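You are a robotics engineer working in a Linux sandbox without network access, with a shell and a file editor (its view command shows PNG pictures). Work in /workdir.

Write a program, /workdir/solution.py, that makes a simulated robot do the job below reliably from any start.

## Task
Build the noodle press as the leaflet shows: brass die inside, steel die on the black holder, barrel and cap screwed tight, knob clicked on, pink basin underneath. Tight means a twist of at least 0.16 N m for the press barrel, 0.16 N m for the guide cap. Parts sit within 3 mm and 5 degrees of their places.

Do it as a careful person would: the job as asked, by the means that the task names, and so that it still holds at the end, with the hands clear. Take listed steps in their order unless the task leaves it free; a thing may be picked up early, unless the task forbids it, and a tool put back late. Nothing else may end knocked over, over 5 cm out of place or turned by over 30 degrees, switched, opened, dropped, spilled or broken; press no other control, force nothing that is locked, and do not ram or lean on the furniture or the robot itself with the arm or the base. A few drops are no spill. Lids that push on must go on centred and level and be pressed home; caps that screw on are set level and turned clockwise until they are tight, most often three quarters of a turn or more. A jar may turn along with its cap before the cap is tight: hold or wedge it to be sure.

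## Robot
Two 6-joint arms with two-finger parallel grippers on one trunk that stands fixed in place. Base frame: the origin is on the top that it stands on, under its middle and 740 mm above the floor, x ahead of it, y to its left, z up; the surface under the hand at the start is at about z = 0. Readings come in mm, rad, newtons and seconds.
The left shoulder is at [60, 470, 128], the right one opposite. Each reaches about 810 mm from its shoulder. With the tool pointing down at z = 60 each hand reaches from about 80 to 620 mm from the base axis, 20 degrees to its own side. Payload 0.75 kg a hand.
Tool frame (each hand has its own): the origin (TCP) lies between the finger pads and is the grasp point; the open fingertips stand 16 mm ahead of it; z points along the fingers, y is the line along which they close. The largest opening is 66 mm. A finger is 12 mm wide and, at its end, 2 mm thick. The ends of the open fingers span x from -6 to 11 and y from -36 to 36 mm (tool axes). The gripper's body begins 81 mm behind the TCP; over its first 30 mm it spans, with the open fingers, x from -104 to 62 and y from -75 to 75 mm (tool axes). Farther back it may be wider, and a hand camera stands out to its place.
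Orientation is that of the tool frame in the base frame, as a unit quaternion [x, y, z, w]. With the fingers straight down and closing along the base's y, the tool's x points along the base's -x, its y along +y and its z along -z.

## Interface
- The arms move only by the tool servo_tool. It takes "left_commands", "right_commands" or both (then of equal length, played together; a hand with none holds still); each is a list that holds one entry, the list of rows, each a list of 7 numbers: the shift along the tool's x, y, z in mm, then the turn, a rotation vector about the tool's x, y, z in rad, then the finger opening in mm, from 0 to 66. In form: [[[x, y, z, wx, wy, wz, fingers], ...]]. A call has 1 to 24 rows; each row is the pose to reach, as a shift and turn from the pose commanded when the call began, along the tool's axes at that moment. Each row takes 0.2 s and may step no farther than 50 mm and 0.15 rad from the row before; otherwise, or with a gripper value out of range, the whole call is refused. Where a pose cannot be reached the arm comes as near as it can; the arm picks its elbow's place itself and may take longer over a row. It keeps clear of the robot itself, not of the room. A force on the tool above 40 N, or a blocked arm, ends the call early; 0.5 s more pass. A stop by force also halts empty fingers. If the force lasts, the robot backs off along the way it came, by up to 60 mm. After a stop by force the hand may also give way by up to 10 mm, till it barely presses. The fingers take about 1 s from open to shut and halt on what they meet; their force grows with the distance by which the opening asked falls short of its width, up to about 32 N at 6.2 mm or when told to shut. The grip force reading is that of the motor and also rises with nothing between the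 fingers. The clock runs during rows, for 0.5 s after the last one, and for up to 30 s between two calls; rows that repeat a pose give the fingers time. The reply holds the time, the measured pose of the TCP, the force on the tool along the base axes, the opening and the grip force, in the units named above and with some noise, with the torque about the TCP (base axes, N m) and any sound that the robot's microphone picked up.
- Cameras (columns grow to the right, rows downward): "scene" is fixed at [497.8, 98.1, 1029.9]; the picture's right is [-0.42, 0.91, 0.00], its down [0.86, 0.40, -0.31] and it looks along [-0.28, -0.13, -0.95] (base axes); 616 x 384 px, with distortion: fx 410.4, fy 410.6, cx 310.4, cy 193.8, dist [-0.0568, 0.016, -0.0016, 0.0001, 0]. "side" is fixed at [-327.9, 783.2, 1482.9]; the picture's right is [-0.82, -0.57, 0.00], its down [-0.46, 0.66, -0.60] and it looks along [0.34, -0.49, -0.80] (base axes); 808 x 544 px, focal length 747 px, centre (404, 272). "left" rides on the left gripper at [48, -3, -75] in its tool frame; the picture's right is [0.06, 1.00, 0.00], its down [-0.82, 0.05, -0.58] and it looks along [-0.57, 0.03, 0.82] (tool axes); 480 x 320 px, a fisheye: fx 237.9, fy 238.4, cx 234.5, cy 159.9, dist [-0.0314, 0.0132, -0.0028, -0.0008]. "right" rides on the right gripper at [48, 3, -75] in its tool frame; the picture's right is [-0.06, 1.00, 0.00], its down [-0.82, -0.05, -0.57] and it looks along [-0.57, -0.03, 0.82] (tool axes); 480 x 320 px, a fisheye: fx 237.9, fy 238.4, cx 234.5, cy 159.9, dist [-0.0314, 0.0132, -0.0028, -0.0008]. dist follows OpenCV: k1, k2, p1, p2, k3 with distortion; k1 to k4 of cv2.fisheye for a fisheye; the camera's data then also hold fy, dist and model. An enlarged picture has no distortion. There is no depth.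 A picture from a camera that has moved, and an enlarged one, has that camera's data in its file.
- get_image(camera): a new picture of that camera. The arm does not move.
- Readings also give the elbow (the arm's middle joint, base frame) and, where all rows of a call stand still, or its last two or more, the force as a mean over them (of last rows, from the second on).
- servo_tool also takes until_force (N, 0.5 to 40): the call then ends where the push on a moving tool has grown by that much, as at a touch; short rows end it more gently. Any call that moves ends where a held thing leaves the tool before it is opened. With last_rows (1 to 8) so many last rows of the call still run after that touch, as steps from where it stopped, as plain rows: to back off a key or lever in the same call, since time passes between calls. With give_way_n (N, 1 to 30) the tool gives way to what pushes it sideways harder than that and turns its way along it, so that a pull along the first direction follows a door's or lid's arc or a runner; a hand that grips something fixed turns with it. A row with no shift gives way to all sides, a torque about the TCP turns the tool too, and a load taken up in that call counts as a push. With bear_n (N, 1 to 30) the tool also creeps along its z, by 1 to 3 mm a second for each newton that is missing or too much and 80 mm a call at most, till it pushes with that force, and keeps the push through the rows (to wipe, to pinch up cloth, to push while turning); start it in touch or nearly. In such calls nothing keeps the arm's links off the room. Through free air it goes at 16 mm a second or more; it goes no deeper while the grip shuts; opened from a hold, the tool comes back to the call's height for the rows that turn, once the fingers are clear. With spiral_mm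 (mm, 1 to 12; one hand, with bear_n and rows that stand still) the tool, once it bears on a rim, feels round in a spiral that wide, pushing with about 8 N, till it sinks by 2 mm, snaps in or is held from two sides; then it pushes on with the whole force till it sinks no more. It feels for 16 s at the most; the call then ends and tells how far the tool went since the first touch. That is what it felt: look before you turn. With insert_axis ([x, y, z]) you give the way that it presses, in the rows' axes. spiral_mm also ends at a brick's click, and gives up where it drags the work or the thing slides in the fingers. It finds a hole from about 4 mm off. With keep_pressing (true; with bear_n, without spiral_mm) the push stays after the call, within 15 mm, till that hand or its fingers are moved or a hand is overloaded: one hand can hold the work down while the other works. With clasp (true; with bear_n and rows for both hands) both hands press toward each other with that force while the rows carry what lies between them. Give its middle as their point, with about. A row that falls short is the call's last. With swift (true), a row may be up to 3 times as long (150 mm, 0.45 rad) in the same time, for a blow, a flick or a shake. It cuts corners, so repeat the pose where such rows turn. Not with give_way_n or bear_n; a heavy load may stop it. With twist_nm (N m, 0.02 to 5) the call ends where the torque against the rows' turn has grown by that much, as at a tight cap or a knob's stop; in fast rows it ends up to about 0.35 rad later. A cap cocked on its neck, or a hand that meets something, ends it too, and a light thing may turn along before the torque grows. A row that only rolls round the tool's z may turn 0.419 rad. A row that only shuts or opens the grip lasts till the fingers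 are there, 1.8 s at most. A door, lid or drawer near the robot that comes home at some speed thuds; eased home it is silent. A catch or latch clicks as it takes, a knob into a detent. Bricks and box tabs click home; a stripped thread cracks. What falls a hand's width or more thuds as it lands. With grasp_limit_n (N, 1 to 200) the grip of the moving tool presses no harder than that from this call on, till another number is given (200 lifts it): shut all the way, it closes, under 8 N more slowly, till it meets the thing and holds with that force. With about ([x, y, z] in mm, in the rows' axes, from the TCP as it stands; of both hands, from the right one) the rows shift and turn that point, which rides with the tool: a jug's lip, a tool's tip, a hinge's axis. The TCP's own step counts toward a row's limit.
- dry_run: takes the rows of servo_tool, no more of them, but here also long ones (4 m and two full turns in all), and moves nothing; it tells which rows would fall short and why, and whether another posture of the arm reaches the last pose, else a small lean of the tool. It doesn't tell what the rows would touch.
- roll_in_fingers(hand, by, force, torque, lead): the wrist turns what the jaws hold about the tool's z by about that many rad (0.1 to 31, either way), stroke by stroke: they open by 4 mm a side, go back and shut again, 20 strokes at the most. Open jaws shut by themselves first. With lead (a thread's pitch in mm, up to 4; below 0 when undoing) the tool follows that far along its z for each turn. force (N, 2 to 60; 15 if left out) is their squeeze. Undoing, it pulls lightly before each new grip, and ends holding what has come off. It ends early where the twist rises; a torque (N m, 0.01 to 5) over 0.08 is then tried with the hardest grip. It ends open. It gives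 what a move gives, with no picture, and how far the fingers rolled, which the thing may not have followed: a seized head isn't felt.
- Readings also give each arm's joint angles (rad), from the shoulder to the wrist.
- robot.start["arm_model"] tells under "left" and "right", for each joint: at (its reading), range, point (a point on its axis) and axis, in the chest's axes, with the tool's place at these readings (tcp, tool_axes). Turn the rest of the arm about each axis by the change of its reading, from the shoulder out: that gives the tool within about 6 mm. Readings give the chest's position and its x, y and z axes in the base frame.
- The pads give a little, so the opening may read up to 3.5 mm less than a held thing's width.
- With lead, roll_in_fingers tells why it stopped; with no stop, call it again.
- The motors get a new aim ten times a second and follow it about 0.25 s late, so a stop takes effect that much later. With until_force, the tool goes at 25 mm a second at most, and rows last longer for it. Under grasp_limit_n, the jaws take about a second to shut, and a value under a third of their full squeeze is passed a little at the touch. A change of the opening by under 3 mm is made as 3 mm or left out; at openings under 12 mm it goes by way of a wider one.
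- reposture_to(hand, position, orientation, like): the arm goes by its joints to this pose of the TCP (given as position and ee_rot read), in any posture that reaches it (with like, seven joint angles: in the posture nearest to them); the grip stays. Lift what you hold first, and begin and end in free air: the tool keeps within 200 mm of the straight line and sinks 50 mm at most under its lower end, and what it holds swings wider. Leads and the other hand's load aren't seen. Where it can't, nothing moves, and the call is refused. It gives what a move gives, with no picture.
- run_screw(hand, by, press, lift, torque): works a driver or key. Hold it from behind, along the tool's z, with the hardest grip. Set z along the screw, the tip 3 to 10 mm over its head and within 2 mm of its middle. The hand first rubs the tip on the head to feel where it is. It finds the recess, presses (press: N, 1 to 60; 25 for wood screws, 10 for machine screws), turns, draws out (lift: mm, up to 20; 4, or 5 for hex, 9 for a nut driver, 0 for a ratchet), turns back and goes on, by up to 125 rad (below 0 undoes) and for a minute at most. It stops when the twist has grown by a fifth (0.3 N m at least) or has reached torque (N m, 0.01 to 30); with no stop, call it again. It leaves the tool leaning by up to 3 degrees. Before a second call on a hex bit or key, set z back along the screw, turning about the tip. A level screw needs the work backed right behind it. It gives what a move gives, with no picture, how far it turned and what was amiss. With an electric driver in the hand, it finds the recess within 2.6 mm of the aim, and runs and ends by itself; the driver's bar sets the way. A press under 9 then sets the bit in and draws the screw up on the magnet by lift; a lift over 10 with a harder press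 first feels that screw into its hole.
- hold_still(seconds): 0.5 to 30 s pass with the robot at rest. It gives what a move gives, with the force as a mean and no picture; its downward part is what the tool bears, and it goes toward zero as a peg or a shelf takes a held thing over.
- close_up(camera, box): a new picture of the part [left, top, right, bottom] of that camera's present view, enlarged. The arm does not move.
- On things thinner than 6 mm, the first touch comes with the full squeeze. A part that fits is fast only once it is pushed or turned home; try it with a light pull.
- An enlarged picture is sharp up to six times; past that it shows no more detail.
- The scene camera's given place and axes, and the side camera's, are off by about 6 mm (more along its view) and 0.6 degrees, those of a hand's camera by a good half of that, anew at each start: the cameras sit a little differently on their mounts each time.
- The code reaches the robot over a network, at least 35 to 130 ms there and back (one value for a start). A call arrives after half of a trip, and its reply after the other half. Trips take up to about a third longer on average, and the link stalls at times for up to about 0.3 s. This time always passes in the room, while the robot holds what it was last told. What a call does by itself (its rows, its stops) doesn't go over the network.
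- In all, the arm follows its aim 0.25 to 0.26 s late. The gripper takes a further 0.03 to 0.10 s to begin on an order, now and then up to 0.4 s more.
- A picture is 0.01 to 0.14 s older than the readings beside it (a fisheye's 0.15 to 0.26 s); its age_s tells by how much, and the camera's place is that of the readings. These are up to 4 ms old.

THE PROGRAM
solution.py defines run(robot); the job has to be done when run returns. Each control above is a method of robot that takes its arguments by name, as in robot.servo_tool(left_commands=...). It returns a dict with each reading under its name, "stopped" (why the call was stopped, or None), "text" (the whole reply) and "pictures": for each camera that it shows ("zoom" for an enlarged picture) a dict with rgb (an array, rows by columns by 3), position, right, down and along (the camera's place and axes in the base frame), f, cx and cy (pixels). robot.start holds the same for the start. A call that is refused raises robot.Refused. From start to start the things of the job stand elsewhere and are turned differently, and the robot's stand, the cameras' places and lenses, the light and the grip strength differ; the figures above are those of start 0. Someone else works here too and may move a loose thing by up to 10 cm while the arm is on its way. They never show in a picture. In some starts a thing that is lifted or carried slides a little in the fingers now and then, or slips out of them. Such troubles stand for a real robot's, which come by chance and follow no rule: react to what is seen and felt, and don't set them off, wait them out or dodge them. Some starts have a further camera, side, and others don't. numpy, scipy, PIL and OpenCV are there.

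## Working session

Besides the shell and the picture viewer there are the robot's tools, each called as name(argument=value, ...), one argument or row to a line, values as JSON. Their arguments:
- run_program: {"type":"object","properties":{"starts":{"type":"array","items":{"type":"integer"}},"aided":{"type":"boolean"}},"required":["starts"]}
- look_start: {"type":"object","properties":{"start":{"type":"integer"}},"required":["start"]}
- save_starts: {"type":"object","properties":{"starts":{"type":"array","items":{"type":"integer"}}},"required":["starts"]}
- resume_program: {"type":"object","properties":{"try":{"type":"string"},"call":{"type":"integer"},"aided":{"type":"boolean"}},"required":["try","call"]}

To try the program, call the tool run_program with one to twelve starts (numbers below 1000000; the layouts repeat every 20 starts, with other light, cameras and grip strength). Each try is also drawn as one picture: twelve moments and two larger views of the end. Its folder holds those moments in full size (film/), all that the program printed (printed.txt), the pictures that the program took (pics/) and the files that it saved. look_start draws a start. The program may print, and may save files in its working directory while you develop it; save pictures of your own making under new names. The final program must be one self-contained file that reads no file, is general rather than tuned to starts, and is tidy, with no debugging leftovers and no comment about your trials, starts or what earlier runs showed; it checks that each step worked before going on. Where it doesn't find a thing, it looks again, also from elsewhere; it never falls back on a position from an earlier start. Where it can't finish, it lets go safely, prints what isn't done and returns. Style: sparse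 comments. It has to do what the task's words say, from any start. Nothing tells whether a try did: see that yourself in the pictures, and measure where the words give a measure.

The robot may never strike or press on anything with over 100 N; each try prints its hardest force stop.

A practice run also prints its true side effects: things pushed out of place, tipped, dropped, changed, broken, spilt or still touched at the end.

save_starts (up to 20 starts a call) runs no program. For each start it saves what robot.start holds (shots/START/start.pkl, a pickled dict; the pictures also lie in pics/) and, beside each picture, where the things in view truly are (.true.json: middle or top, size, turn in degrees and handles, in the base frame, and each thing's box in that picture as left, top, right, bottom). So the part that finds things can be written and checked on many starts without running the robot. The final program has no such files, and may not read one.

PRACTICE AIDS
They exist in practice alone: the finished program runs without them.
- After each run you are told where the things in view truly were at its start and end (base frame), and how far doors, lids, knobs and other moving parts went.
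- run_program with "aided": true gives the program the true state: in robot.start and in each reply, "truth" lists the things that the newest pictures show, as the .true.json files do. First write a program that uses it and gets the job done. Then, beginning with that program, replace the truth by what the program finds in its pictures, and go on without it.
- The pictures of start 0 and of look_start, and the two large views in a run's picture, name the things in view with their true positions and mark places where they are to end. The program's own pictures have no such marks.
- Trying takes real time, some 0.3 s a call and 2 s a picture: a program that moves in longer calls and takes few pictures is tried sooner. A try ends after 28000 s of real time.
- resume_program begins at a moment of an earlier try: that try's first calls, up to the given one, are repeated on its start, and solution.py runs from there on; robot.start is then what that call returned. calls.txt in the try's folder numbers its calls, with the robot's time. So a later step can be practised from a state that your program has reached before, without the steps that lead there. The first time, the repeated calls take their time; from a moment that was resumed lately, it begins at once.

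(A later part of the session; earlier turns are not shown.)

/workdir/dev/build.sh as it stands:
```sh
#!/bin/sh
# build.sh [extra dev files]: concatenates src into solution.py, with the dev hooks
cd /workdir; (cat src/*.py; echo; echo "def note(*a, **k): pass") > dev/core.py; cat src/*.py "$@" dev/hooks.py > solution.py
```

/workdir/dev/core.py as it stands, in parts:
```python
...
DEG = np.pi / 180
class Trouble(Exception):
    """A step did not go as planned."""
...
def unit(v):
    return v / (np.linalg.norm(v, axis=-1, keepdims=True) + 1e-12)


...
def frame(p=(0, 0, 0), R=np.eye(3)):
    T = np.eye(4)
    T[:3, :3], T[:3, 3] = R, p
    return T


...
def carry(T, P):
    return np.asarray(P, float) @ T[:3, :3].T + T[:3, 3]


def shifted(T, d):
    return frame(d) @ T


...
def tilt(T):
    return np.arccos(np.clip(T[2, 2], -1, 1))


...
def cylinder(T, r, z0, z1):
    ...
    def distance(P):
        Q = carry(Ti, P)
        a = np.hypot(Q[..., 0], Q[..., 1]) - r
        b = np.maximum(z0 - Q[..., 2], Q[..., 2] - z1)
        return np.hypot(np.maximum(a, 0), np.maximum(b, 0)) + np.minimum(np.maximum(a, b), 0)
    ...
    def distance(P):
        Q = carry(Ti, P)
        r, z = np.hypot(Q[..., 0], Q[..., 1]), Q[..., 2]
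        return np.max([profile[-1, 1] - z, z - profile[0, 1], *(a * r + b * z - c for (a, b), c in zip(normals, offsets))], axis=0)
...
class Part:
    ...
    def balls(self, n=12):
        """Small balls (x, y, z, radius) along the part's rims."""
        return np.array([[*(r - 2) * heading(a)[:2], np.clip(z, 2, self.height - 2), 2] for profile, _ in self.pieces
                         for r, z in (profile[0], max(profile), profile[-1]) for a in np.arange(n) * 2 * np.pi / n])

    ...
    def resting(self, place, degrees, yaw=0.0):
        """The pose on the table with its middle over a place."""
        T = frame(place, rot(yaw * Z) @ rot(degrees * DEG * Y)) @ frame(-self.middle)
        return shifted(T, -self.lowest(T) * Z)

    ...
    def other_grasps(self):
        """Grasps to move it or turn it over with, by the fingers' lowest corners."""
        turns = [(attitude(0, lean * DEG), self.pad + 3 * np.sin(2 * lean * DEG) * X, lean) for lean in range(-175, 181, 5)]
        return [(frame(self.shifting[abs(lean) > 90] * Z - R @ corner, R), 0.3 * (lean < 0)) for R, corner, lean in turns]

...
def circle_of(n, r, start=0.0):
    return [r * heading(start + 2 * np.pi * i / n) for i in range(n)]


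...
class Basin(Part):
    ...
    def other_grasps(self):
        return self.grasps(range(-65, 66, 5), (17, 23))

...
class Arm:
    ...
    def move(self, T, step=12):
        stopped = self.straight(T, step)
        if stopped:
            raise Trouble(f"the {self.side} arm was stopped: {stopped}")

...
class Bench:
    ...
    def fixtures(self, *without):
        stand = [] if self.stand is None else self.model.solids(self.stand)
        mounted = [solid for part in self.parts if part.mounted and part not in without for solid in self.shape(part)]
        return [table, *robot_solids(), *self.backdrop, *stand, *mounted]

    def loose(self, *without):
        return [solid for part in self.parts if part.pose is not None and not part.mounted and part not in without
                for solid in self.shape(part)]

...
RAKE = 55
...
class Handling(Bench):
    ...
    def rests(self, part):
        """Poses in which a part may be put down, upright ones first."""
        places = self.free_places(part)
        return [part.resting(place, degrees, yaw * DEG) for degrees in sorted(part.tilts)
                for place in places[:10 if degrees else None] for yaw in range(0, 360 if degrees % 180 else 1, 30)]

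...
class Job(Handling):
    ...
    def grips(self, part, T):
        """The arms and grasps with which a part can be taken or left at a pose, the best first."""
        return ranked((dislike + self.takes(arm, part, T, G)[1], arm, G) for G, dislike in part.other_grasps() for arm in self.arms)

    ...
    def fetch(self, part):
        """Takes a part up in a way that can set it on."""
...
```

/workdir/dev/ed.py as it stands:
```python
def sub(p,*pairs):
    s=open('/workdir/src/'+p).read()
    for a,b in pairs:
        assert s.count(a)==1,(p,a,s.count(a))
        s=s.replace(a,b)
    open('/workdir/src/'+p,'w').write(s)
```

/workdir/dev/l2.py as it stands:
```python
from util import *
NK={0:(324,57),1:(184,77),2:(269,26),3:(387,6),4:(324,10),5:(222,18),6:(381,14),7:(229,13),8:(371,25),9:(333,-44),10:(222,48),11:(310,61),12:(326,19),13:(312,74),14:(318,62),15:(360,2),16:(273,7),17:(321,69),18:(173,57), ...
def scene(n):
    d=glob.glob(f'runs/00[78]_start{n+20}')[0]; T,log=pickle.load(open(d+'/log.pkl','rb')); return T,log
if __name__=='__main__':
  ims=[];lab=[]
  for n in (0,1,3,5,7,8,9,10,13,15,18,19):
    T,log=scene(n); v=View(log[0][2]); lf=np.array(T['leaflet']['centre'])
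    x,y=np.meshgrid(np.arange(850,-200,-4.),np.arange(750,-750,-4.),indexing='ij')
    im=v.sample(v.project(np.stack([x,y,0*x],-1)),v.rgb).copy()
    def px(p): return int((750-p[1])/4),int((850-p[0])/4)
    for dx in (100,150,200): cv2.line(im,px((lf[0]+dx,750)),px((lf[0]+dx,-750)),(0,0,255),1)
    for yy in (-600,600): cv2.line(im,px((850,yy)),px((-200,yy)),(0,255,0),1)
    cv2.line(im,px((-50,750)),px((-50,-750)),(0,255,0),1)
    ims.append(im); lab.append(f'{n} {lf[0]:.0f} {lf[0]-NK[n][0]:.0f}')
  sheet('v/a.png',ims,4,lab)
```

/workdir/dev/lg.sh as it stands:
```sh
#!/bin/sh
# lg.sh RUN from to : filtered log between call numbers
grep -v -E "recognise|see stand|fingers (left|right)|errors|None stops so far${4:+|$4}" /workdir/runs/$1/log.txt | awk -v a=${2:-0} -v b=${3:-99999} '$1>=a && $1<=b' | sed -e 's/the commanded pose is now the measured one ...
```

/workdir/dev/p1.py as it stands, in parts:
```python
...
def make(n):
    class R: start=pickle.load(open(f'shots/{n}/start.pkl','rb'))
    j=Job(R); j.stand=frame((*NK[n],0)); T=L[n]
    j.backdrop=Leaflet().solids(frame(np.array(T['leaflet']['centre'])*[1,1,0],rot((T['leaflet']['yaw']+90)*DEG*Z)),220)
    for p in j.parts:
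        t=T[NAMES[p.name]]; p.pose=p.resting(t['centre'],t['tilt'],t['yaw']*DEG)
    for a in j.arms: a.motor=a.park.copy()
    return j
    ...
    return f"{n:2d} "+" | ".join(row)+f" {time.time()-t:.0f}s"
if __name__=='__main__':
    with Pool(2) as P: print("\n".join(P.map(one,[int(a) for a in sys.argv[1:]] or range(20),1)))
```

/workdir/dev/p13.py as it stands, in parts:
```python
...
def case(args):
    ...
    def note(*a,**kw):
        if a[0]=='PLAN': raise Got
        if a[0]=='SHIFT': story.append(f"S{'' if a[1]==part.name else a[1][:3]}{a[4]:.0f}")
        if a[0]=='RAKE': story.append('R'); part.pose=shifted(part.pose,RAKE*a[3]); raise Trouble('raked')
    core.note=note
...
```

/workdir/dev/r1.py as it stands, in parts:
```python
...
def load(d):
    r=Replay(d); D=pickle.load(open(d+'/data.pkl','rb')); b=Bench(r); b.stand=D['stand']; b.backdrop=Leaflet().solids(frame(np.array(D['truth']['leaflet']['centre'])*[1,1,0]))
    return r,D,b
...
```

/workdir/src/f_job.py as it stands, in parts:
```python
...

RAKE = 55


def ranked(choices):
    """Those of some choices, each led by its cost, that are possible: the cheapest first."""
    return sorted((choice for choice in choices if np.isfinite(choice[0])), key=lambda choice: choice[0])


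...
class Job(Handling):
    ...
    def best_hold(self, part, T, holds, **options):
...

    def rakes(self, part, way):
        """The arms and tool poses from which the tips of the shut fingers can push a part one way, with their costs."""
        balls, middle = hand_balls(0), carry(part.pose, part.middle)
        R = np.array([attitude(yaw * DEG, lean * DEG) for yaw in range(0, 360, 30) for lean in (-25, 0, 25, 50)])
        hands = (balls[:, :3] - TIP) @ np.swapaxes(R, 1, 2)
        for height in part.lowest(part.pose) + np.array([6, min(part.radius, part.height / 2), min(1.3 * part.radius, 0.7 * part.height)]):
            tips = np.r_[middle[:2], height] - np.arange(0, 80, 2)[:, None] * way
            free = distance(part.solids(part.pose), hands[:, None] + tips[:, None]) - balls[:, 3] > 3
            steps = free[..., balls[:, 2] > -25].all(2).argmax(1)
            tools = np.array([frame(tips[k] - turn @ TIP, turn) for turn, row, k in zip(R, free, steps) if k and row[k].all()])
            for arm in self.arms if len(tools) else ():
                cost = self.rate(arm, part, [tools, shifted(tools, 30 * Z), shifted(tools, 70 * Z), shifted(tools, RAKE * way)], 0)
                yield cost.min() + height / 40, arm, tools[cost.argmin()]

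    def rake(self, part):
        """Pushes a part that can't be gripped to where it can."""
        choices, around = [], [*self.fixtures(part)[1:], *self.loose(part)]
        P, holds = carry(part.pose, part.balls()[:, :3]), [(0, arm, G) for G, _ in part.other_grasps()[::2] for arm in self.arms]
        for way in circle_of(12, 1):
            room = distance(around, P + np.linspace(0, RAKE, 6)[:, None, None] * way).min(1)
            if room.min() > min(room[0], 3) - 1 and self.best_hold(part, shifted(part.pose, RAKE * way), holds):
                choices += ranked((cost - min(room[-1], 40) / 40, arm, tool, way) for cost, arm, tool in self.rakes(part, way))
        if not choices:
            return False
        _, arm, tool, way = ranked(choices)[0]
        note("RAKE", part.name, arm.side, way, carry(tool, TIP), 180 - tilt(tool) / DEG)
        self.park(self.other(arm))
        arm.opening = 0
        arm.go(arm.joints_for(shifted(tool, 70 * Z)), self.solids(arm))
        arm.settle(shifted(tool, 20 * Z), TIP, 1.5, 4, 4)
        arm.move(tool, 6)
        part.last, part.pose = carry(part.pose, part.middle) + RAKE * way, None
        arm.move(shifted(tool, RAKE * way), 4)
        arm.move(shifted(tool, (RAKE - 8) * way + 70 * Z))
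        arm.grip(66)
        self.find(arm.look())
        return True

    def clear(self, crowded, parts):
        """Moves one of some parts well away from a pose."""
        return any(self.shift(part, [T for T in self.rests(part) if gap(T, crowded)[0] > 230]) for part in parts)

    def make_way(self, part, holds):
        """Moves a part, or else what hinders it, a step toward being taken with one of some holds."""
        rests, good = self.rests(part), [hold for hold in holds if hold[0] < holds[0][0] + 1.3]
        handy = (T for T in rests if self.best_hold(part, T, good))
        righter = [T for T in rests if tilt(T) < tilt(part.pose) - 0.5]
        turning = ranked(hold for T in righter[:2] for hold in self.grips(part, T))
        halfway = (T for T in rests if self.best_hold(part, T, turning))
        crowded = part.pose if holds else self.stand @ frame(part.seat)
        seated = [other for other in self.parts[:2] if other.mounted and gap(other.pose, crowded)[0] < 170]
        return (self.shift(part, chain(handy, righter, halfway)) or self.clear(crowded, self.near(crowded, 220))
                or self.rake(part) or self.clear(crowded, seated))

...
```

View /workdir/v/a.png

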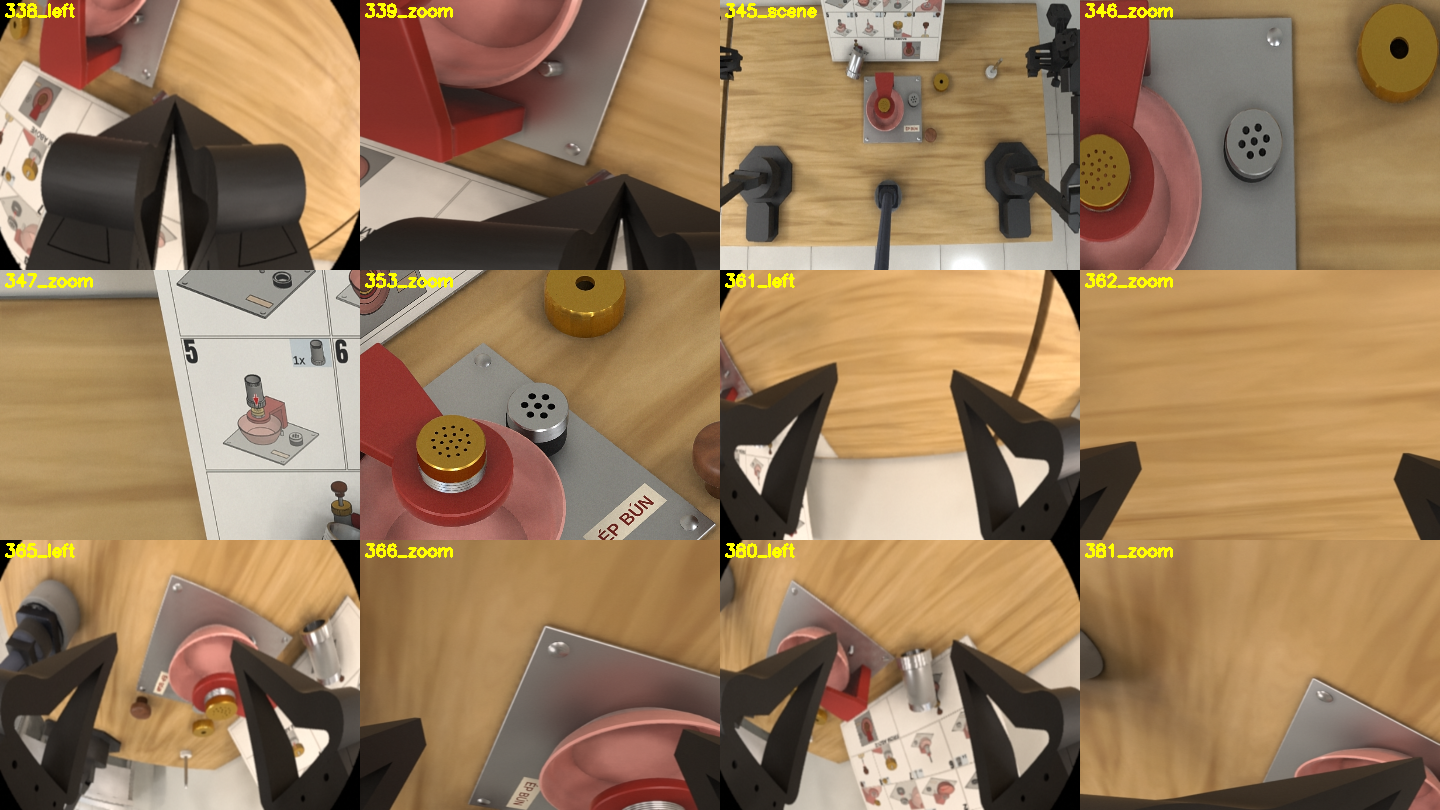

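run_program(
  starts=[412,413,414,415,416,417,418,419,420,421,422,423],
  aided=true,
)

```text
start 412: the program ran to its end; ended at 658 s after 515 calls; force stops 0; side effects: none; picture: runs/067_start412/film.png
truly, at the start (base frame, mm): noodle basin middle [153.0, 157.0, 24.0], turned -6.0 degrees; fine die middle [236.0, -210.0, 8.0], turned -85.0 degrees; coarse die middle [229.0, -345.0, 8.0], turned 179.0 degrees; press plunger middle [383.0, -193.0, 63.0], turned -115.0 degrees; press barrel middle [378.0, 204.0, 27.0], turned 43.0 degrees; guide cap middle [402.0, -370.0, 11.0], turned 2.0 degrees; wooden knob middle [166.0, -208.0, 18.0], turned -165.0 degrees; leaflet middle [565.0, 8.0, 133.0], turned -91.0 degrees
truly, at the end (base frame, mm): noodle basin middle [318.0, 8.0, 28.0], turned 18.0 degrees; fine die middle [318.0, 10.0, 96.0], turned -10.0 degrees; coarse die middle [351.0, -98.0, 21.0], turned -120.0 degrees; press plunger middle [318.0, 10.0, 166.0], turned -75.0 degrees; press barrel middle [317.0, 10.0, 128.0], turned 38.0 degrees; guide cap middle [317.0, 10.0, 168.0], turned 101.0 degrees; wooden knob middle [318.0, 10.0, 230.0], turned 156.0 degrees
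The press is built.

start 413: the program ran to its end; ended at 748 s after 610 calls; force stops 0; side effects: none; picture: runs/067_start413/film.png
truly, at the start (base frame, mm): noodle basin middle [207.0, 296.0, 24.0], turned 96.0 degrees; fine die middle [206.0, -297.0, 8.0], turned -12.0 degrees; coarse die middle [255.0, -146.0, 8.0], turned -9.0 degrees; press plunger middle [336.0, -145.0, 63.0], turned -116.0 degrees; press barrel middle [377.0, 286.0, 27.0], turned -173.0 degrees; guide cap middle [485.0, -289.0, 11.0], turned 138.0 degrees; wooden knob middle [310.0, -262.0, 18.0], turned 44.0 degrees; leaflet middle [568.0, 41.0, 133.0], turned -94.0 degrees
truly, at the end (base frame, mm): noodle basin middle [317.0, 59.0, 28.0], turned 92.0 degrees; coarse die middle [353.0, -47.0, 21.0], turned 49.0 degrees; press plunger middle [317.0, 60.0, 166.0], turned -115.0 degrees; press barrel middle [317.0, 60.0, 128.0], turned 111.0 degrees; guide cap middle [317.0, 60.0, 168.0], turned 54.0 degrees; wooden knob middle [317.0, 60.0, 230.0], turned 26.0 degrees
213 Setback: the barrel is not where it should be
The press is built.

start 414: the program ran to its end; ended at 718 s after 544 calls; force stops 0; side effects: none; picture: runs/067_start414/film.png
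truly, at the start (base frame, mm): noodle basin middle [227.0, 203.0, 24.0], turned 167.0 degrees; fine die middle [169.0, -135.0, 8.0], turned -157.0 degrees; coarse die middle [242.0, -331.0, 8.0], turned -80.0 degrees; press plunger middle [73.0, -218.0, 63.0], turned -85.0 degrees; press barrel middle [350.0, 347.0, 27.0], turned -22.0 degrees; guide cap middle [327.0, -220.0, 11.0], turned 21.0 degrees; wooden knob middle [355.0, -352.0, 18.0], turned 176.0 degrees; leaflet middle [561.0, 1.0, 133.0], turned -87.0 degrees
truly, at the end (base frame, mm): noodle basin middle [317.0, 61.0, 28.0], turned 170.0 degrees; coarse die middle [353.0, -47.0, 21.0], turned 119.0 degrees; press plunger middle [318.0, 60.0, 166.0], turned -126.0 degrees; press barrel middle [317.0, 60.0, 128.0], turned 37.0 degrees; guide cap middle [317.0, 60.0, 168.0], turned -109.0 degrees; wooden knob middle [318.0, 60.0, 230.0], turned 117.0 degrees
132 Setback: the steel die is not where it should be
The press is built.

start 415: the program ran to its end; ended at 711 s after 561 calls; force stops 0; side effects: none; picture: runs/067_start415/film.png
truly, at the start (base frame, mm): noodle basin middle [239.0, 304.0, 24.0], turned -121.0 degrees; fine die middle [399.0, -220.0, 8.0], turned 36.0 degrees; coarse die middle [440.0, -311.0, 8.0], turned -56.0 degrees; press plunger middle [224.0, -173.0, 63.0], turned -15.0 degrees; press barrel middle [401.0, 301.0, 27.0], turned -20.0 degrees; guide cap middle [493.0, -215.0, 11.0], turned -6.0 degrees; wooden knob middle [186.0, -275.0, 18.0], turned -128.0 degrees; leaflet middle [613.0, 111.0, 133.0], turned -84.0 degrees
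truly, at the end (base frame, mm): noodle basin middle [368.0, 9.0, 28.0], turned -137.0 degrees; fine die middle [366.0, 10.0, 96.0], turned 50.0 degrees; coarse die middle [402.0, -99.0, 21.0], turned 10.0 degrees; press plunger middle [366.0, 10.0, 166.0], turned -45.0 degrees; press barrel middle [367.0, 10.0, 128.0], turned 53.0 degrees; guide cap middle [367.0, 10.0, 168.0], turned -86.0 degrees; wooden knob middle [366.0, 10.0, 230.0], turned 115.0 degrees
123 Setback: the steel die slipped out of the fingers
The press is built.

start 416: the program ran to its end; ended at 740 s after 596 calls; force stops 0; side effects: none; picture: runs/067_start416/film.png
truly, at the start (base frame, mm): noodle basin middle [172.0, 161.0, 24.0], turned -28.0 degrees; fine die middle [289.0, -358.0, 8.0], turned 155.0 degrees; coarse die middle [140.0, -156.0, 8.0], turned 152.0 degrees; press plunger middle [126.0, -297.0, 63.0], turned 73.0 degrees; press barrel middle [365.0, 278.0, 27.0], turned 88.0 degrees; guide cap middle [343.0, -222.0, 11.0], turned 24.0 degrees; wooden knob middle [219.0, -243.0, 18.0], turned -8.0 degrees; leaflet middle [513.0, -29.0, 133.0], turned -88.0 degrees
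truly, at the end (base frame, mm): noodle basin middle [267.0, 9.0, 28.0], turned -10.0 degrees; fine die middle [267.0, 10.0, 96.0], turned -112.0 degrees; coarse die middle [302.0, -97.0, 21.0], turned 90.0 degrees; press plunger middle [268.0, 10.0, 166.0], turned 2.0 degrees; press barrel middle [267.0, 10.0, 128.0], turned 10.0 degrees; guide cap middle [267.0, 10.0, 168.0], turned 154.0 degrees; wooden knob middle [268.0, 10.0, 230.0], turned 11.0 degrees
181 Setback: the brass die slipped out of the fingers
The press is built.

start 417: the program ran to its end; ended at 685 s after 543 calls; force stops 0; side effects: none; picture: runs/067_start417/film.png
truly, at the start (base frame, mm): noodle basin middle [113.0, 184.0, 24.0], turned -47.0 degrees; fine die middle [424.0, -176.0, 8.0], turned 42.0 degrees; coarse die middle [304.0, -361.0, 8.0], turned 133.0 degrees; press plunger middle [488.0, -277.0, 63.0], turned 30.0 degrees; press barrel middle [346.0, 255.0, 27.0], turned -91.0 degrees; guide cap middle [299.0, -177.0, 11.0], turned 2.0 degrees; wooden knob middle [146.0, -130.0, 18.0], turned 122.0 degrees; leaflet middle [581.0, 42.0, 133.0], turned -91.0 degrees
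truly, at the end (base frame, mm): noodle basin middle [317.0, 60.0, 28.0], turned -12.0 degrees; coarse die middle [353.0, -47.0, 21.0], turned -160.0 degrees; press plunger middle [318.0, 60.0, 166.0], turned 111.0 degrees; press barrel middle [317.0, 60.0, 128.0], turned 59.0 degrees; guide cap middle [317.0, 60.0, 168.0], turned -128.0 degrees; wooden knob middle [318.0, 60.0, 230.0], turned 31.0 degrees
The press is built.

start 418: the program ran to its end; ended at 1057 s after 843 calls; force stops 0; side effects: none; picture: runs/067_start418/film.png
truly, at the start (base frame, mm): noodle basin middle [44.0, 263.0, 24.0], turned 27.0 degrees; fine die middle [114.0, -103.0, 8.0], turned -86.0 degrees; coarse die middle [27.0, -122.0, 8.0], turned -170.0 degrees; press plunger middle [275.0, -178.0, 63.0], turned 42.0 degrees; press barrel middle [256.0, 228.0, 27.0], turned 105.0 degrees; guide cap middle [228.0, -371.0, 11.0], turned -125.0 degrees; wooden knob middle [50.0, -252.0, 18.0], turned 44.0 degrees; leaflet middle [432.0, 110.0, 133.0], turned -90.0 degrees
truly, at the end (base frame, mm): noodle basin middle [166.0, 60.0, 28.0], turned 73.0 degrees; coarse die middle [203.0, -47.0, 21.0], turned 123.0 degrees; press plunger middle [168.0, 59.0, 166.0], turned 88.0 degrees; press barrel middle [167.0, 60.0, 128.0], turned 35.0 degrees; guide cap middle [167.0, 60.0, 168.0], turned 157.0 degrees; wooden knob middle [41.0, -348.0, 23.0], turned -116.0 degrees; leaflet middle [432.0, 110.0, 133.0], turned -90.0 degrees
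184 Setback: the brass die slipped out of the fingers
397 Setback: the plunger slid in the fingers
625 Setback: the knob slipped out of the fingers
653 Setback: no way to bring the knob to its place
676 Setback: no way to bring the knob to its place
700 Setback: no way to bring the knob to its place
724 Setback: no way to bring the knob to its place
748 Setback: no way to bring the knob to its place
772 Setback: no way to bring the knob to its place
796 Setback: no way to bring the knob to its place
820 Setback: no way to bring the knob to its place
844 Setback: no way to bring the knob to its place
Stopped: no way to bring the knob to its place
Not done: knob

start 419: the program ran to its end; ended at 804 s after 624 calls; force stops 0; side effects: none; picture: runs/067_start419/film.png
truly, at the start (base frame, mm): noodle basin middle [222.0, 179.0, 24.0], turned 13.0 degrees; fine die middle [415.0, -243.0, 8.0], turned -147.0 degrees; coarse die middle [290.0, -287.0, 8.0], turned 138.0 degrees; press plunger middle [511.0, -353.0, 63.0], turned 85.0 degrees; press barrel middle [465.0, 286.0, 27.0], turned -76.0 degrees; guide cap middle [304.0, -191.0, 11.0], turned 124.0 degrees; wooden knob middle [346.0, -391.0, 18.0], turned -2.0 degrees; leaflet middle [561.0, -5.0, 133.0], turned -89.0 degrees
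truly, at the end (base frame, mm): noodle basin middle [317.0, 10.0, 28.0], turned 5.0 degrees; fine die middle [318.0, 11.0, 96.0], turned -90.0 degrees; coarse die middle [352.0, -97.0, 21.0], turned -170.0 degrees; press plunger middle [316.0, 9.0, 166.0], turned 145.0 degrees; press barrel middle [317.0, 10.0, 128.0], turned -77.0 degrees; guide cap middle [317.0, 10.0, 168.0], turned 75.0 degrees; wooden knob middle [316.0, 9.0, 230.0], turned 77.0 degrees
71 Setback: the basin is not where it should be
237 Setback: the barrel slipped out of the fingers
288 Setback: the barrel slipped out of the fingers
The press is built.

start 420: the program ran to its end; ended at 685 s after 538 calls; force stops 0; side effects: none; picture: runs/067_start420/film.png
truly, at the start (base frame, mm): noodle basin middle [194.0, 246.0, 24.0], turned -32.0 degrees; fine die middle [108.0, -89.0, 8.0], turned -36.0 degrees; coarse die middle [309.0, -384.0, 8.0], turned 93.0 degrees; press plunger middle [37.0, -164.0, 63.0], turned 88.0 degrees; press barrel middle [363.0, 224.0, 27.0], turned 172.0 degrees; guide cap middle [256.0, -160.0, 11.0], turned 75.0 degrees; wooden knob middle [528.0, -245.0, 18.0], turned 95.0 degrees; leaflet middle [561.0, 34.0, 133.0], turned -95.0 degrees
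truly, at the end (base frame, mm): noodle basin middle [318.0, 60.0, 28.0], turned -36.0 degrees; fine die middle [317.0, 60.0, 96.0], turned -110.0 degrees; coarse die middle [352.0, -49.0, 21.0], turned 160.0 degrees; press plunger middle [318.0, 61.0, 166.0], turned 6.0 degrees; press barrel middle [317.0, 60.0, 128.0], turned 49.0 degrees; guide cap middle [317.0, 60.0, 168.0], turned 38.0 degrees; wooden knob middle [318.0, 61.0, 230.0], turned 94.0 degrees
The press is built.

start 421: the program ran to its end; ended at 764 s after 625 calls; force stops 0; side effects: none; picture: runs/067_start421/film.png
truly, at the start (base frame, mm): noodle basin middle [68.0, 272.0, 24.0], turned -120.0 degrees; fine die middle [98.0, -94.0, 8.0], turned 2.0 degrees; coarse die middle [17.0, -91.0, 8.0], turned 76.0 degrees; press plunger middle [0.0, -189.0, 63.0], turned -154.0 degrees; press barrel middle [255.0, 270.0, 27.0], turned -169.0 degrees; guide cap middle [349.0, -258.0, 11.0], turned -105.0 degrees; wooden knob middle [227.0, -138.0, 18.0], turned 18.0 degrees; leaflet middle [431.0, 60.0, 133.0], turned -90.0 degrees
truly, at the end (base frame, mm): noodle basin middle [167.0, 59.0, 28.0], turned -74.0 degrees; fine die middle [167.0, 60.0, 96.0], turned 49.0 degrees; coarse die middle [203.0, -47.0, 21.0], turned 59.0 degrees; press plunger middle [167.0, 60.0, 166.0], turned -165.0 degrees; press barrel middle [167.0, 60.0, 128.0], turned 15.0 degrees; guide cap middle [167.0, 60.0, 168.0], turned -123.0 degrees; wooden knob middle [167.0, 60.0, 230.0], turned 41.0 degrees
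The press is built.

start 422: the program ran to its end; ended at 855 s after 664 calls; force stops 0; side effects: none; picture: runs/067_start422/film.png
truly, at the start (base frame, mm): noodle basin middle [166.0, 277.0, 24.0], turned 54.0 degrees; fine die middle [237.0, -256.0, 8.0], turned -46.0 degrees; coarse die middle [195.0, -329.0, 8.0], turned 96.0 degrees; press plunger middle [395.0, -408.0, 63.0], turned -138.0 degrees; press barrel middle [355.0, 160.0, 27.0], turned -172.0 degrees; guide cap middle [361.0, -208.0, 11.0], turned -104.0 degrees; wooden knob middle [186.0, -160.0, 18.0], turned 131.0 degrees; leaflet middle [531.0, 10.0, 133.0], turned -90.0 degrees
truly, at the end (base frame, mm): noodle basin middle [268.0, 10.0, 28.0], turned 67.0 degrees; fine die middle [266.0, 11.0, 96.0], turned 49.0 degrees; coarse die middle [302.0, -97.0, 21.0], turned 158.0 degrees; press plunger middle [268.0, 10.0, 166.0], turned -37.0 degrees; press barrel middle [267.0, 10.0, 128.0], turned 103.0 degrees; guide cap middle [267.0, 10.0, 168.0], turned 109.0 degrees; wooden knob middle [268.0, 10.0, 230.0], turned 120.0 degrees
197 Setback: the brass die slid in the fingers
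251 Setback: the barrel is not where it should be
The press is built.

start 423: the program ran to its end; ended at 759 s after 592 calls; force stops 0; side effects: none; picture: runs/067_start423/film.png
truly, at the start (base frame, mm): noodle basin middle [257.0, 274.0, 24.0], turned -112.0 degrees; fine die middle [447.0, -363.0, 8.0], turned -8.0 degrees; coarse die middle [202.0, -220.0, 8.0], turned 125.0 degrees; press plunger middle [529.0, -301.0, 63.0], turned -102.0 degrees; press barrel middle [532.0, 310.0, 27.0], turned 44.0 degrees; guide cap middle [451.0, -181.0, 11.0], turned -101.0 degrees; wooden knob middle [286.0, -318.0, 18.0], turned -149.0 degrees; leaflet middle [613.0, 20.0, 133.0], turned -89.0 degrees
truly, at the end (base frame, mm): noodle basin middle [367.0, 9.0, 28.0], turned -123.0 degrees; fine die middle [367.0, 9.0, 96.0], turned 50.0 degrees; coarse die middle [403.0, -98.0, 21.0], turned 140.0 degrees; press plunger middle [366.0, 10.0, 166.0], turned -61.0 degrees; press barrel middle [367.0, 10.0, 128.0], turned 37.0 degrees; guide cap middle [367.0, 10.0, 168.0], turned 179.0 degrees; wooden knob middle [366.0, 10.0, 230.0], turned -159.0 degrees
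69 Setback: the basin is not where it should be
The press is built.
```

```bash
cd /workdir; python - <<'EOF'
import pickle,numpy as np
s=pickle.load(open('shots/18/start.pkl','rb'))
m=s['arm_model']['right']
print(type(m), m.keys() if isinstance(m,dict) else len(m))
print(m)
EOF
W=150 sh dev/lg.sh 067_start418 600 680 | grep -v changes | tail -20
```

```text
<class 'dict'> dict_keys(['at', 'range', 'point', 'axis', 'slides', 'tcp', 'tool_axes'])
{'at': [0.93881, 0.48625, 0.0, 0.80809, 0.00244, 1.87117, 0.93026], 'range': [[-3.05433, 3.05433], [-1.81514, 1.22173], [0.0, 0.0], [0.03491, 3.10669], [-3.05433, 3.05433], [-1.8326, 2.19911], [-3.05433, 3.05433]], 'point': [[60.0, -470.0, -48.0], [60.0, -470.0, 0.0], [60.0, -470.0, 0.0], [173.9, -314.4, 237.4], [287.6, -159.1, 292.0], [344.4, -81.5, 319.3], [342.7, -83.4, 214.6]], 'axis': [[0.0, 0.0, 1.0], [-0.8069, 0.5907, 0.0], [0.0, 0.0, 0.0], [-0.8069, 0.5907, 0.0], [0.5683, 0.7763, 0.2729], [-0.8073, 0.5902, 0.0023], [-0.016, -0.018, -0.9997]], 'slides': [False, False, False, False, False, False, False], 'tcp': [341.3, -85.1, 119.6], 'tool_axes': [[-0.9998, -0.0083, 0.0154], [-0.0086, 0.9998, -0.0179], [-0.0152, -0.018, -0.9997]]}
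602 TRUTH {'name': 'guide cap', 'centre': [167.0, 60.0, 168.0], 'yaw': 157.0, 'tilt': 0, 'foot_top_z': [157.0, 178.0]}
606 measure steel die 0.94 [ 0.56  0.86 -0.02] [ 0.03 -0.    0.  ] #257
608 measure basin 0.98 [-1.12  0.28 -0.03] [ 0.01 -0.01  0.  ] #258
608 PLAN knob right 40.00 44
612 measure knob 0.97 [-0.74 -0.87 -1.24] [ 0.1  -0.05 -0.  ] #259
615 measure knob 0.99 [0.33 0.15 0.4 ] [ 0.07 -0.13 -0.  ] #260
618 measure knob 0.97 [0.02 0.08 0.64] [-0.01 -0.01 -0.  ] #261
619 gripped 44.10 28.50 [-0.79  0.47 -0.61]
622 measure knob 0.95 [ 0.02 -0.14  0.19] [ 0.18  0.01 -0.  ] #262
623   >> stopped in row 5 (right hand): the held thing left the tool;  stopped in row 5 (right hand): the held thing left the tool; 
623 TROUBLE the knob slipped out of the fingers
624 TRUTH {'name': 'wooden knob', 'centre': [41.0, -348.0, 23.0], 'yaw': -116.0, 'tilt': 90, 'foot_top_z': [-9.0, 54.0]}
649 measure steel die 0.95 [ 0.57  0.86 -0.02] [ 0.03 -0.    0.  ] #339
651 measure basin 0.98 [-1.12  0.28 -0.03] [ 0.01 -0.02  0.  ] #340
651 TROUBLE no way to bring the knob to its place
652 TRUTH {'name': 'wooden knob', 'centre': [41.0, -348.0, 23.0], 'yaw': -116.0, 'tilt': 90, 'foot_top_z': [-9.0, 54.0]}
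672 measure steel die 0.95 [ 0.56  0.86 -0.02] [ 0.03 -0.    0.  ] #411
674 measure basin 0.98 [-1.11  0.29 -0.03] [ 0.01 -0.02  0.  ] #412
674 TROUBLE no way to bring the knob to its place
675 TRUTH {'name': 'wooden knob', 'centre': [41.0, -348.0, 23.0], 'yaw': -116.0, 'tilt': 90, 'foot_top_z': [-9.0, 54.0]}
```

View /workdir/runs/067_start418/film.png

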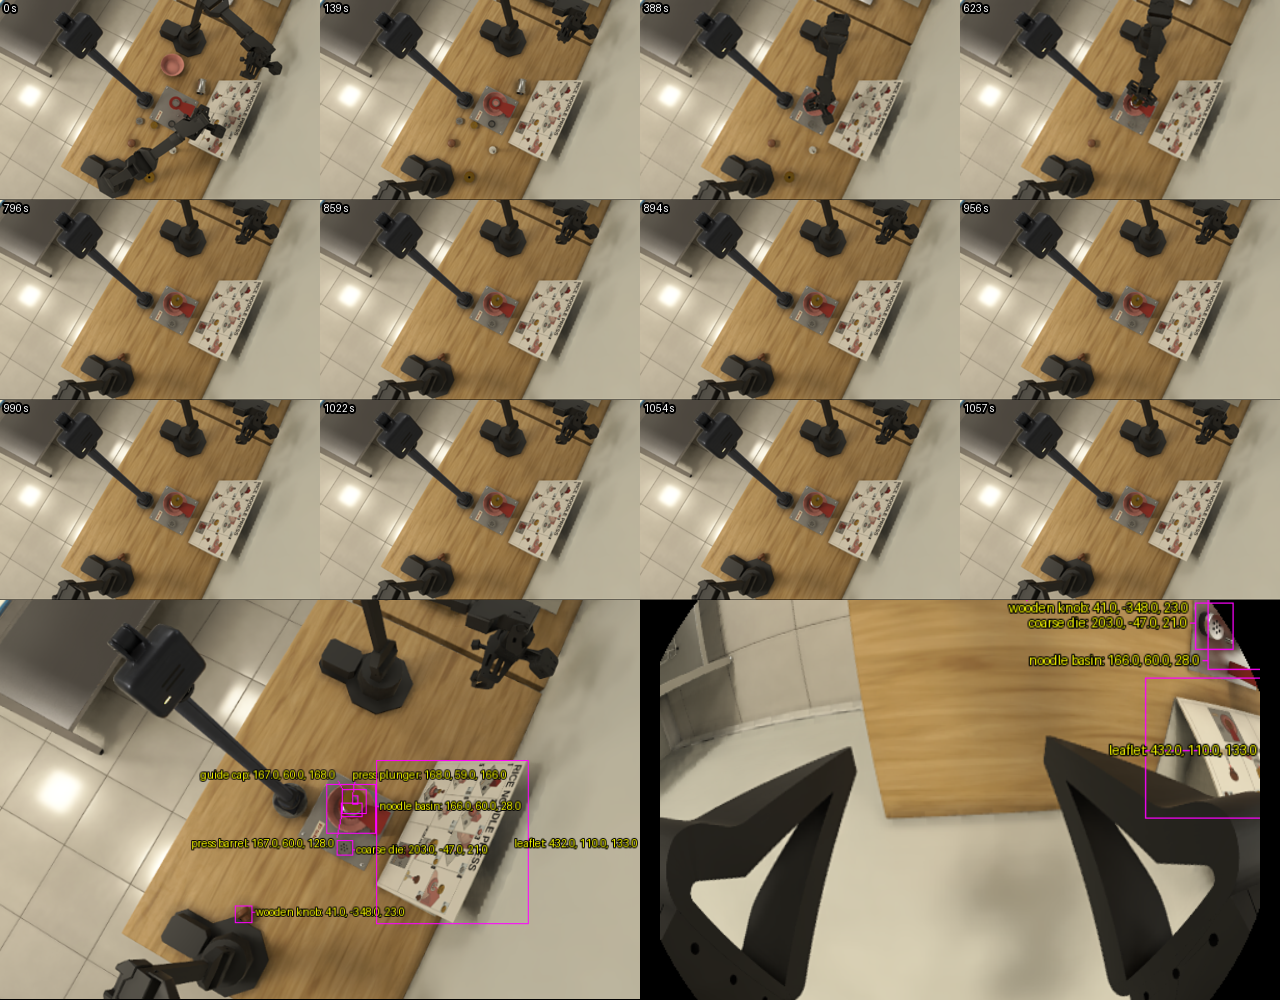

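```bash
cd /workdir; cat > dev/p16.py <<'EOF'
# planner-only: parts near an arm's base or the pole
from p1 import *
import core
class Got(BaseException): pass
def case(args):
    k,i=args; r=np.random.default_rng(1000*k+i); n=int(r.integers(20)); j=make(n); part=j.parts[k]; story=[]
    for p in j.parts[:k]:
        p.pose=j.stand@frame(p.tight*Z if p.tight else p.seat); p.mounted=p.fast=True
    part.pose=None; deg=DEGS[k][i%len(DEGS[k])]; s=1 if k in (0,3) else -1
    while True:
        a=r.uniform(-0.2,2.0); rad=100+part.radius+r.uniform(0,35)
        place=np.array([60+rad*np.cos(a),s*(470-rad*np.sin(a)),0])
        T=part.resting(place,deg,r.uniform(0,6.28))
        if distance([*j.fixtures()[1:],*j.loose()],carry(T,part.balls(24)[:,:3])).min()>0: break
    part.pose=T
    def note(*a,**kw):
        if a[0]=='PLAN': raise Got
        if a[0]=='SHIFT': story.append(f"S{'' if a[1]==part.name else a[1][:3]}{a[4]:.0f}")
        if a[0]=='RAKE': story.append('R'); part.pose=shifted(part.pose,a[3]*(RAKE if np.linalg.norm(a[3])<2 else 1)); raise Trouble('raked')
    core.note=note
    def pick(arm,p,G): arm.held=p; p.mounted=False
    def put(arm,rests): arm.held.pose=rests[0]; arm.held=None
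    j.pick,j.put_down=pick,put; t=time.time(); ok=False
    for attempt in range(4):
        try: j.fetch(part)
        except Got: ok=True; break
        except Trouble as e:
            if 'raked' not in str(e): story.append('X'); break
    return ok,len(story),f"{part.name} {i} L{n} t{deg} a{a/DEG:.0f} gap{rad-100-part.radius:.0f} yaw{np.arctan2(T[1,2],T[0,2])/DEG:.0f}: {' '.join(story)} {'ok' if ok else 'FAIL'} {time.time()-t:.0f}s"
DEGS={1:(0,180,0,90),2:(0,180,0,90),3:(93,),4:(98,0),5:(0,180,0,90),6:(0,90,65,180)}
if __name__=='__main__':
    ks=[int(c) for c in sys.argv[1]]; ids=range(int(sys.argv[2])) if len(sys.argv)==3 else [int(a) for a in sys.argv[3:]]
    with Pool(2) as P: res=P.map(case,[(k,i) for k in ks for i in ids],1)
    print(sum(r[0] for r in res),'of',len(res),'steps',np.bincount([r[1] for r in res]))
    print("\n".join(r[2] for r in res if not r[0] or r[1]>3 or len(sys.argv)>3))
EOF
time python dev/p16.py 23456 12
```

```text
53 of 60 steps [25 24  8  3]
brass die 3 L15 t90 a100 gap23 yaw-1: Skno0 X FAIL 6s
barrel 3 L19 t93 a100 gap20 yaw-112: X FAIL 3s
barrel 7 L19 t93 a108 gap32 yaw-123: X FAIL 3s
plunger 8 L12 t98 a82 gap3 yaw-37: Skno0 X FAIL 5s
knob 0 L15 t0 a112 gap17 yaw0: X FAIL 2s
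knob 1 L19 t90 a86 gap17 yaw120: X FAIL 3s
knob 6 L19 t65 a113 gap30 yaw-110: X FAIL 3s
real	2m24.673s
user	4m38.517s
sys	0m2.999s
```

```bash
cd /workdir; cp -r src /tmp/src_clean2; cat > /tmp/e.py <<'EOF'
import sys; sys.path.insert(0,'dev')
from ed import sub
sub('f_job.py',
 ("RAKE = 55\n\n\n",""),
 ("    def rakes(self, part, way):","    def rakes(self, part, push):"),
 ('''can push a part one way, with their costs."""''','''can give a part some push, with their costs."""'''),
 ("np.arange(0, 80, 2)[:, None] * way","np.arange(0, 80, 2)[:, None] * unit(push)"),
 ("[tools, shifted(tools, 30 * Z), shifted(tools, 70 * Z), shifted(tools, RAKE * way)], 0)","[shifted(tools, d) for d in (0 * Z, 30 * Z, 70 * Z, push / 2, push)], 0)"),
 ('''    def rake(self, part):''','''    def rake(self, part, far):'''),
 ('''        for way in circle_of(12, 1):
            room = distance(around, P + np.linspace(0, RAKE, 6)[:, None, None] * way).min(1)
            if room.min() > min(room[0], 3) - 1 and self.best_hold(part, shifted(part.pose, RAKE * way), holds):
                choices += ranked((cost - min(room[-1], 40) / 40, arm, tool, way) for cost, arm, tool in self.rakes(part, way))
''','''        for push in circle_of(12, far):
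            room = distance(around, P + np.linspace(0, 1, 8)[:, None, None] * push).min(1)
            if room.min() > min(room[0], 3) - 1 and self.best_hold(part, shifted(part.pose, push), holds):
                choices += ranked((cost - min(room[-1], 40) / 40, arm, tool, push) for cost, arm, tool in self.rakes(part, push))
'''),
 ("_, arm, tool, way = ranked(choices)[0]","_, arm, tool, push = ranked(choices)[0]"),
 ('note("RAKE", part.name, arm.side, way,','note("RAKE", part.name, arm.side, push,'),
 ("carry(part.pose, part.middle) + RAKE * way, None","carry(part.pose, part.middle) + push, None"),
 ("arm.move(shifted(tool, RAKE * way), 4)","arm.move(shifted(tool, push), 4)"),
 ("(RAKE - 8) * way + 70 * Z","push - 8 * unit(push) + 70 * Z"),
 ("or self.rake(part) or self.clear(crowded, seated))","or self.rake(part, 55) or self.rake(part, 110) or self.clear(crowded, seated))"))
EOF
python /tmp/e.py; sh dev/build.sh; sed -i 's/a\[3\]\*(RAKE if np.linalg.norm(a\[3\])<2 else 1)/a[3]/' dev/p16.py; sed -i 's/RAKE\*a\[3\]/a[3]/' dev/p13.py; sed -n 1,8p src/f_job.py; time python dev/p16.py 23456 12
```

```text
# ---------------------------------------------------------------- handling

def ranked(choices):
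    """Those of some choices, each led by its cost, that are possible: the cheapest first."""
    return sorted((choice for choice in choices if np.isfinite(choice[0])), key=lambda choice: choice[0])

54 of 60 steps [25 24  7  4]
brass die 3 L15 t90 a100 gap23 yaw-1: Skno0 X FAIL 8s
barrel 3 L19 t93 a100 gap20 yaw-112: X FAIL 4s
barrel 7 L19 t93 a108 gap32 yaw-123: X FAIL 4s
knob 0 L15 t0 a112 gap17 yaw0: X FAIL 3s
knob 1 L19 t90 a86 gap17 yaw120: X FAIL 5s
knob 6 L19 t65 a113 gap30 yaw-110: X FAIL 4s
real	2m35.799s
user	5m1.201s
sys	0m3.100s
```

```bash
cd /workdir; cat > dev/p17.py <<'EOF'
from p1 import *
import core
j=make(18); k=6; part=j.parts[k]
for p in j.parts[:k]:
    p.pose=j.stand@frame(p.tight*Z if p.tight else p.seat); p.mounted=p.fast=True
orig=core.robot_solids
for label,rs in (('now',orig),('low plate, column 70',lambda:[*orig()[:2],*orig()[4:],*(cylinder(frame((60,y,0)),r,-5,h) for y in (470,-470) for r,h in ((100,20),(70,165)))])):
  core.robot_solids=rs
  for yaw in (-116,64,-26):
    part.pose=part.resting((41,-348,0),90,yaw*DEG)
    g=j.grips(part,part.pose)
    P=carry(part.pose,part.balls()[:,:3]); around=j.fixtures(part)[1:]
    holds=[(0,arm,G) for G,_ in part.other_grasps()[::2] for arm in j.arms]; out=[]
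    for far in (55,110):
      for a,push in enumerate(circle_of(12,far)):
        room=distance(around,P+np.linspace(0,1,8)[:,None,None]*push).min(1)
        if room.min()>min(room[0],3)-1:
            out.append((far,a*30,bool(j.best_hold(part,shifted(part.pose,push),holds)),len(ranked(j.rakes(part,push)))))
    print(label,yaw,len(g),[o for o in out if o[3]])
EOF
python dev/p17.py; python - <<'EOF'
import cv2,glob
f=sorted(glob.glob('/workdir/runs/067_start418/pics/*.png'))
print([x.split('/')[-1] for x in f if 'zoom' not in x][-14:])
EOF
```

```text
now -116 0 []
now 64 4 []
now -26 0 []
low plate, column 70 -116 0 [(55, 150, False, 1), (55, 180, False, 2)]
low plate, column 70 64 6 [(55, 150, False, 1), (55, 180, False, 2)]
low plate, column 70 -26 0 [(55, 150, False, 2), (55, 180, False, 2)]
['835_scene.png', '837_scene.png', '838_scene.png', '849_side.png', '853_right.png', '857_scene.png', '859_scene.png', '861_scene.png', '862_scene.png', '873_side.png', '877_right.png', '881_scene.png', '883_scene.png', '885_scene.png']
```

```bash
cd /workdir; cat dev/x11.py; timeout 560 python dev/p13.py 1256 16
```

```text
_mount = Job.mount
def _spoilt(self, arm, part):
    _mount(self, arm, part)
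    if part.name in SPOIL and not getattr(part, "spoilt", False):
        part.spoilt = True
        d, a = SPOIL[part.name]
        arm.move(shifted(arm.pose, 9 * Z))
        way = unit(np.cross(arm.pose[:3, 1], Z))
        arm.move(turned(shifted(arm.pose, d * way), a * np.cross(Z, way), arm.foot))
        if isinstance(part, Knob):
            self.release(arm); part.mounted = False
            if not self.inspect(part, arm): raise Trouble("spoilt knob")
            raise Trouble("spoilt knob sits")
Job.mount = _spoilt
SPOIL = {"steel die": (7, 0.15), "brass die": (6, 0.15), "cap": (7, 0.15), "knob": (3, 0.1)}
63 of 64 steps [29 24  6  4  1]
steel die 3 L5 t90 [-181. -170.] -100: Skno0 Scap0 R S90 ok 19s
steel die 7 L1 t90 [-110.   -9.] -132: Sbra0 Sbas0 X FAIL 9s
```

```bash
cd /workdir; cat > dev/x17.py <<'EOF'

# dev only: rakes parts before they are fetched
_fetch = Job.fetch
def _raked(self, part):
    if part.name in RAKES and not getattr(part, "spoilt", False):
        part.spoilt = True
        before = carry(part.pose, part.middle)
        print("rake", part.name, self.rake(part, RAKES[part.name]), (carry(part.pose, part.middle) - before).round(), round(tilt(part.pose) / DEG))
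    return _fetch(self, part)
Job.fetch = _raked
RAKES = {"steel die": 110, "barrel": 110, "plunger": 55, "cap": 55, "knob": 110}
EOF
sh dev/build.sh dev/x17.py
```

```text
(no output)
```

run_program(
  starts=[424,426],
  aided=true,
)

```text
start 424: the program ran to its end; ended at 828 s after 580 calls; force stops 0; side effects: none; picture: runs/068_start424/film.png
truly, at the start (base frame, mm): noodle basin middle [314.0, 367.0, 24.0], turned 6.0 degrees; fine die middle [516.0, -264.0, 8.0], turned 95.0 degrees; coarse die middle [365.0, -159.0, 8.0], turned -118.0 degrees; press plunger middle [212.0, -371.0, 63.0], turned 83.0 degrees; press barrel middle [205.0, 166.0, 27.0], turned -1.0 degrees; guide cap middle [368.0, -259.0, 11.0], turned -41.0 degrees; wooden knob middle [146.0, -261.0, 18.0], turned -63.0 degrees; leaflet middle [573.0, -4.0, 133.0], turned -93.0 degrees
truly, at the end (base frame, mm): noodle basin middle [317.0, 9.0, 28.0], turned -26.0 degrees; fine die middle [318.0, 10.0, 96.0], turned 90.0 degrees; coarse die middle [352.0, -97.0, 21.0], turned -101.0 degrees; press plunger middle [316.0, 10.0, 166.0], turned -19.0 degrees; press barrel middle [317.0, 10.0, 128.0], turned 21.0 degrees; guide cap middle [317.0, 10.0, 168.0], turned 8.0 degrees; wooden knob middle [316.0, 10.0, 230.0], turned -99.0 degrees
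rake steel die True [-91. -38.  -0.] 0
rake barrel True [-84. -17.   0.] 93
rake plunger True [-43.  22.  -0.] 0
rake cap True [-5. 40.  0.] 1
rake knob True [61. 80.  0.] 0
The press is built.

start 426: the program ran to its end; ended at 886 s after 653 calls; force stops 0; side effects: none; picture: runs/068_start426/film.png
truly, at the start (base frame, mm): noodle basin middle [226.0, 213.0, 24.0], turned 59.0 degrees; fine die middle [570.0, -356.0, 8.0], turned -123.0 degrees; coarse die middle [419.0, -193.0, 8.0], turned 26.0 degrees; press plunger middle [105.0, -122.0, 63.0], turned 72.0 degrees; press barrel middle [424.0, 185.0, 27.0], turned 96.0 degrees; guide cap middle [370.0, -308.0, 11.0], turned 167.0 degrees; wooden knob middle [379.0, -432.0, 18.0], turned -27.0 degrees; leaflet middle [610.0, -42.0, 133.0], turned -87.0 degrees
truly, at the end (base frame, mm): noodle basin middle [367.0, 9.0, 28.0], turned 66.0 degrees; coarse die middle [403.0, -97.0, 21.0], turned 30.0 degrees; press plunger middle [367.0, 11.0, 166.0], turned -19.0 degrees; press barrel middle [367.0, 10.0, 128.0], turned 58.0 degrees; guide cap middle [367.0, 10.0, 168.0], turned 171.0 degrees; wooden knob middle [367.0, 11.0, 230.0], turned -57.0 degrees
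rake steel die True [-88.  21.   0.] 0
rake barrel True [-59.  78.   0.] 93
rake plunger True [-30.  -4.  -0.] 0
rake cap True [46.  2.  0.] 1
rake knob True [-17.  88.   0.] 0
The press is built.
```

```bash
cd /workdir; sh dev/build.sh
```

```text
(no output)
```

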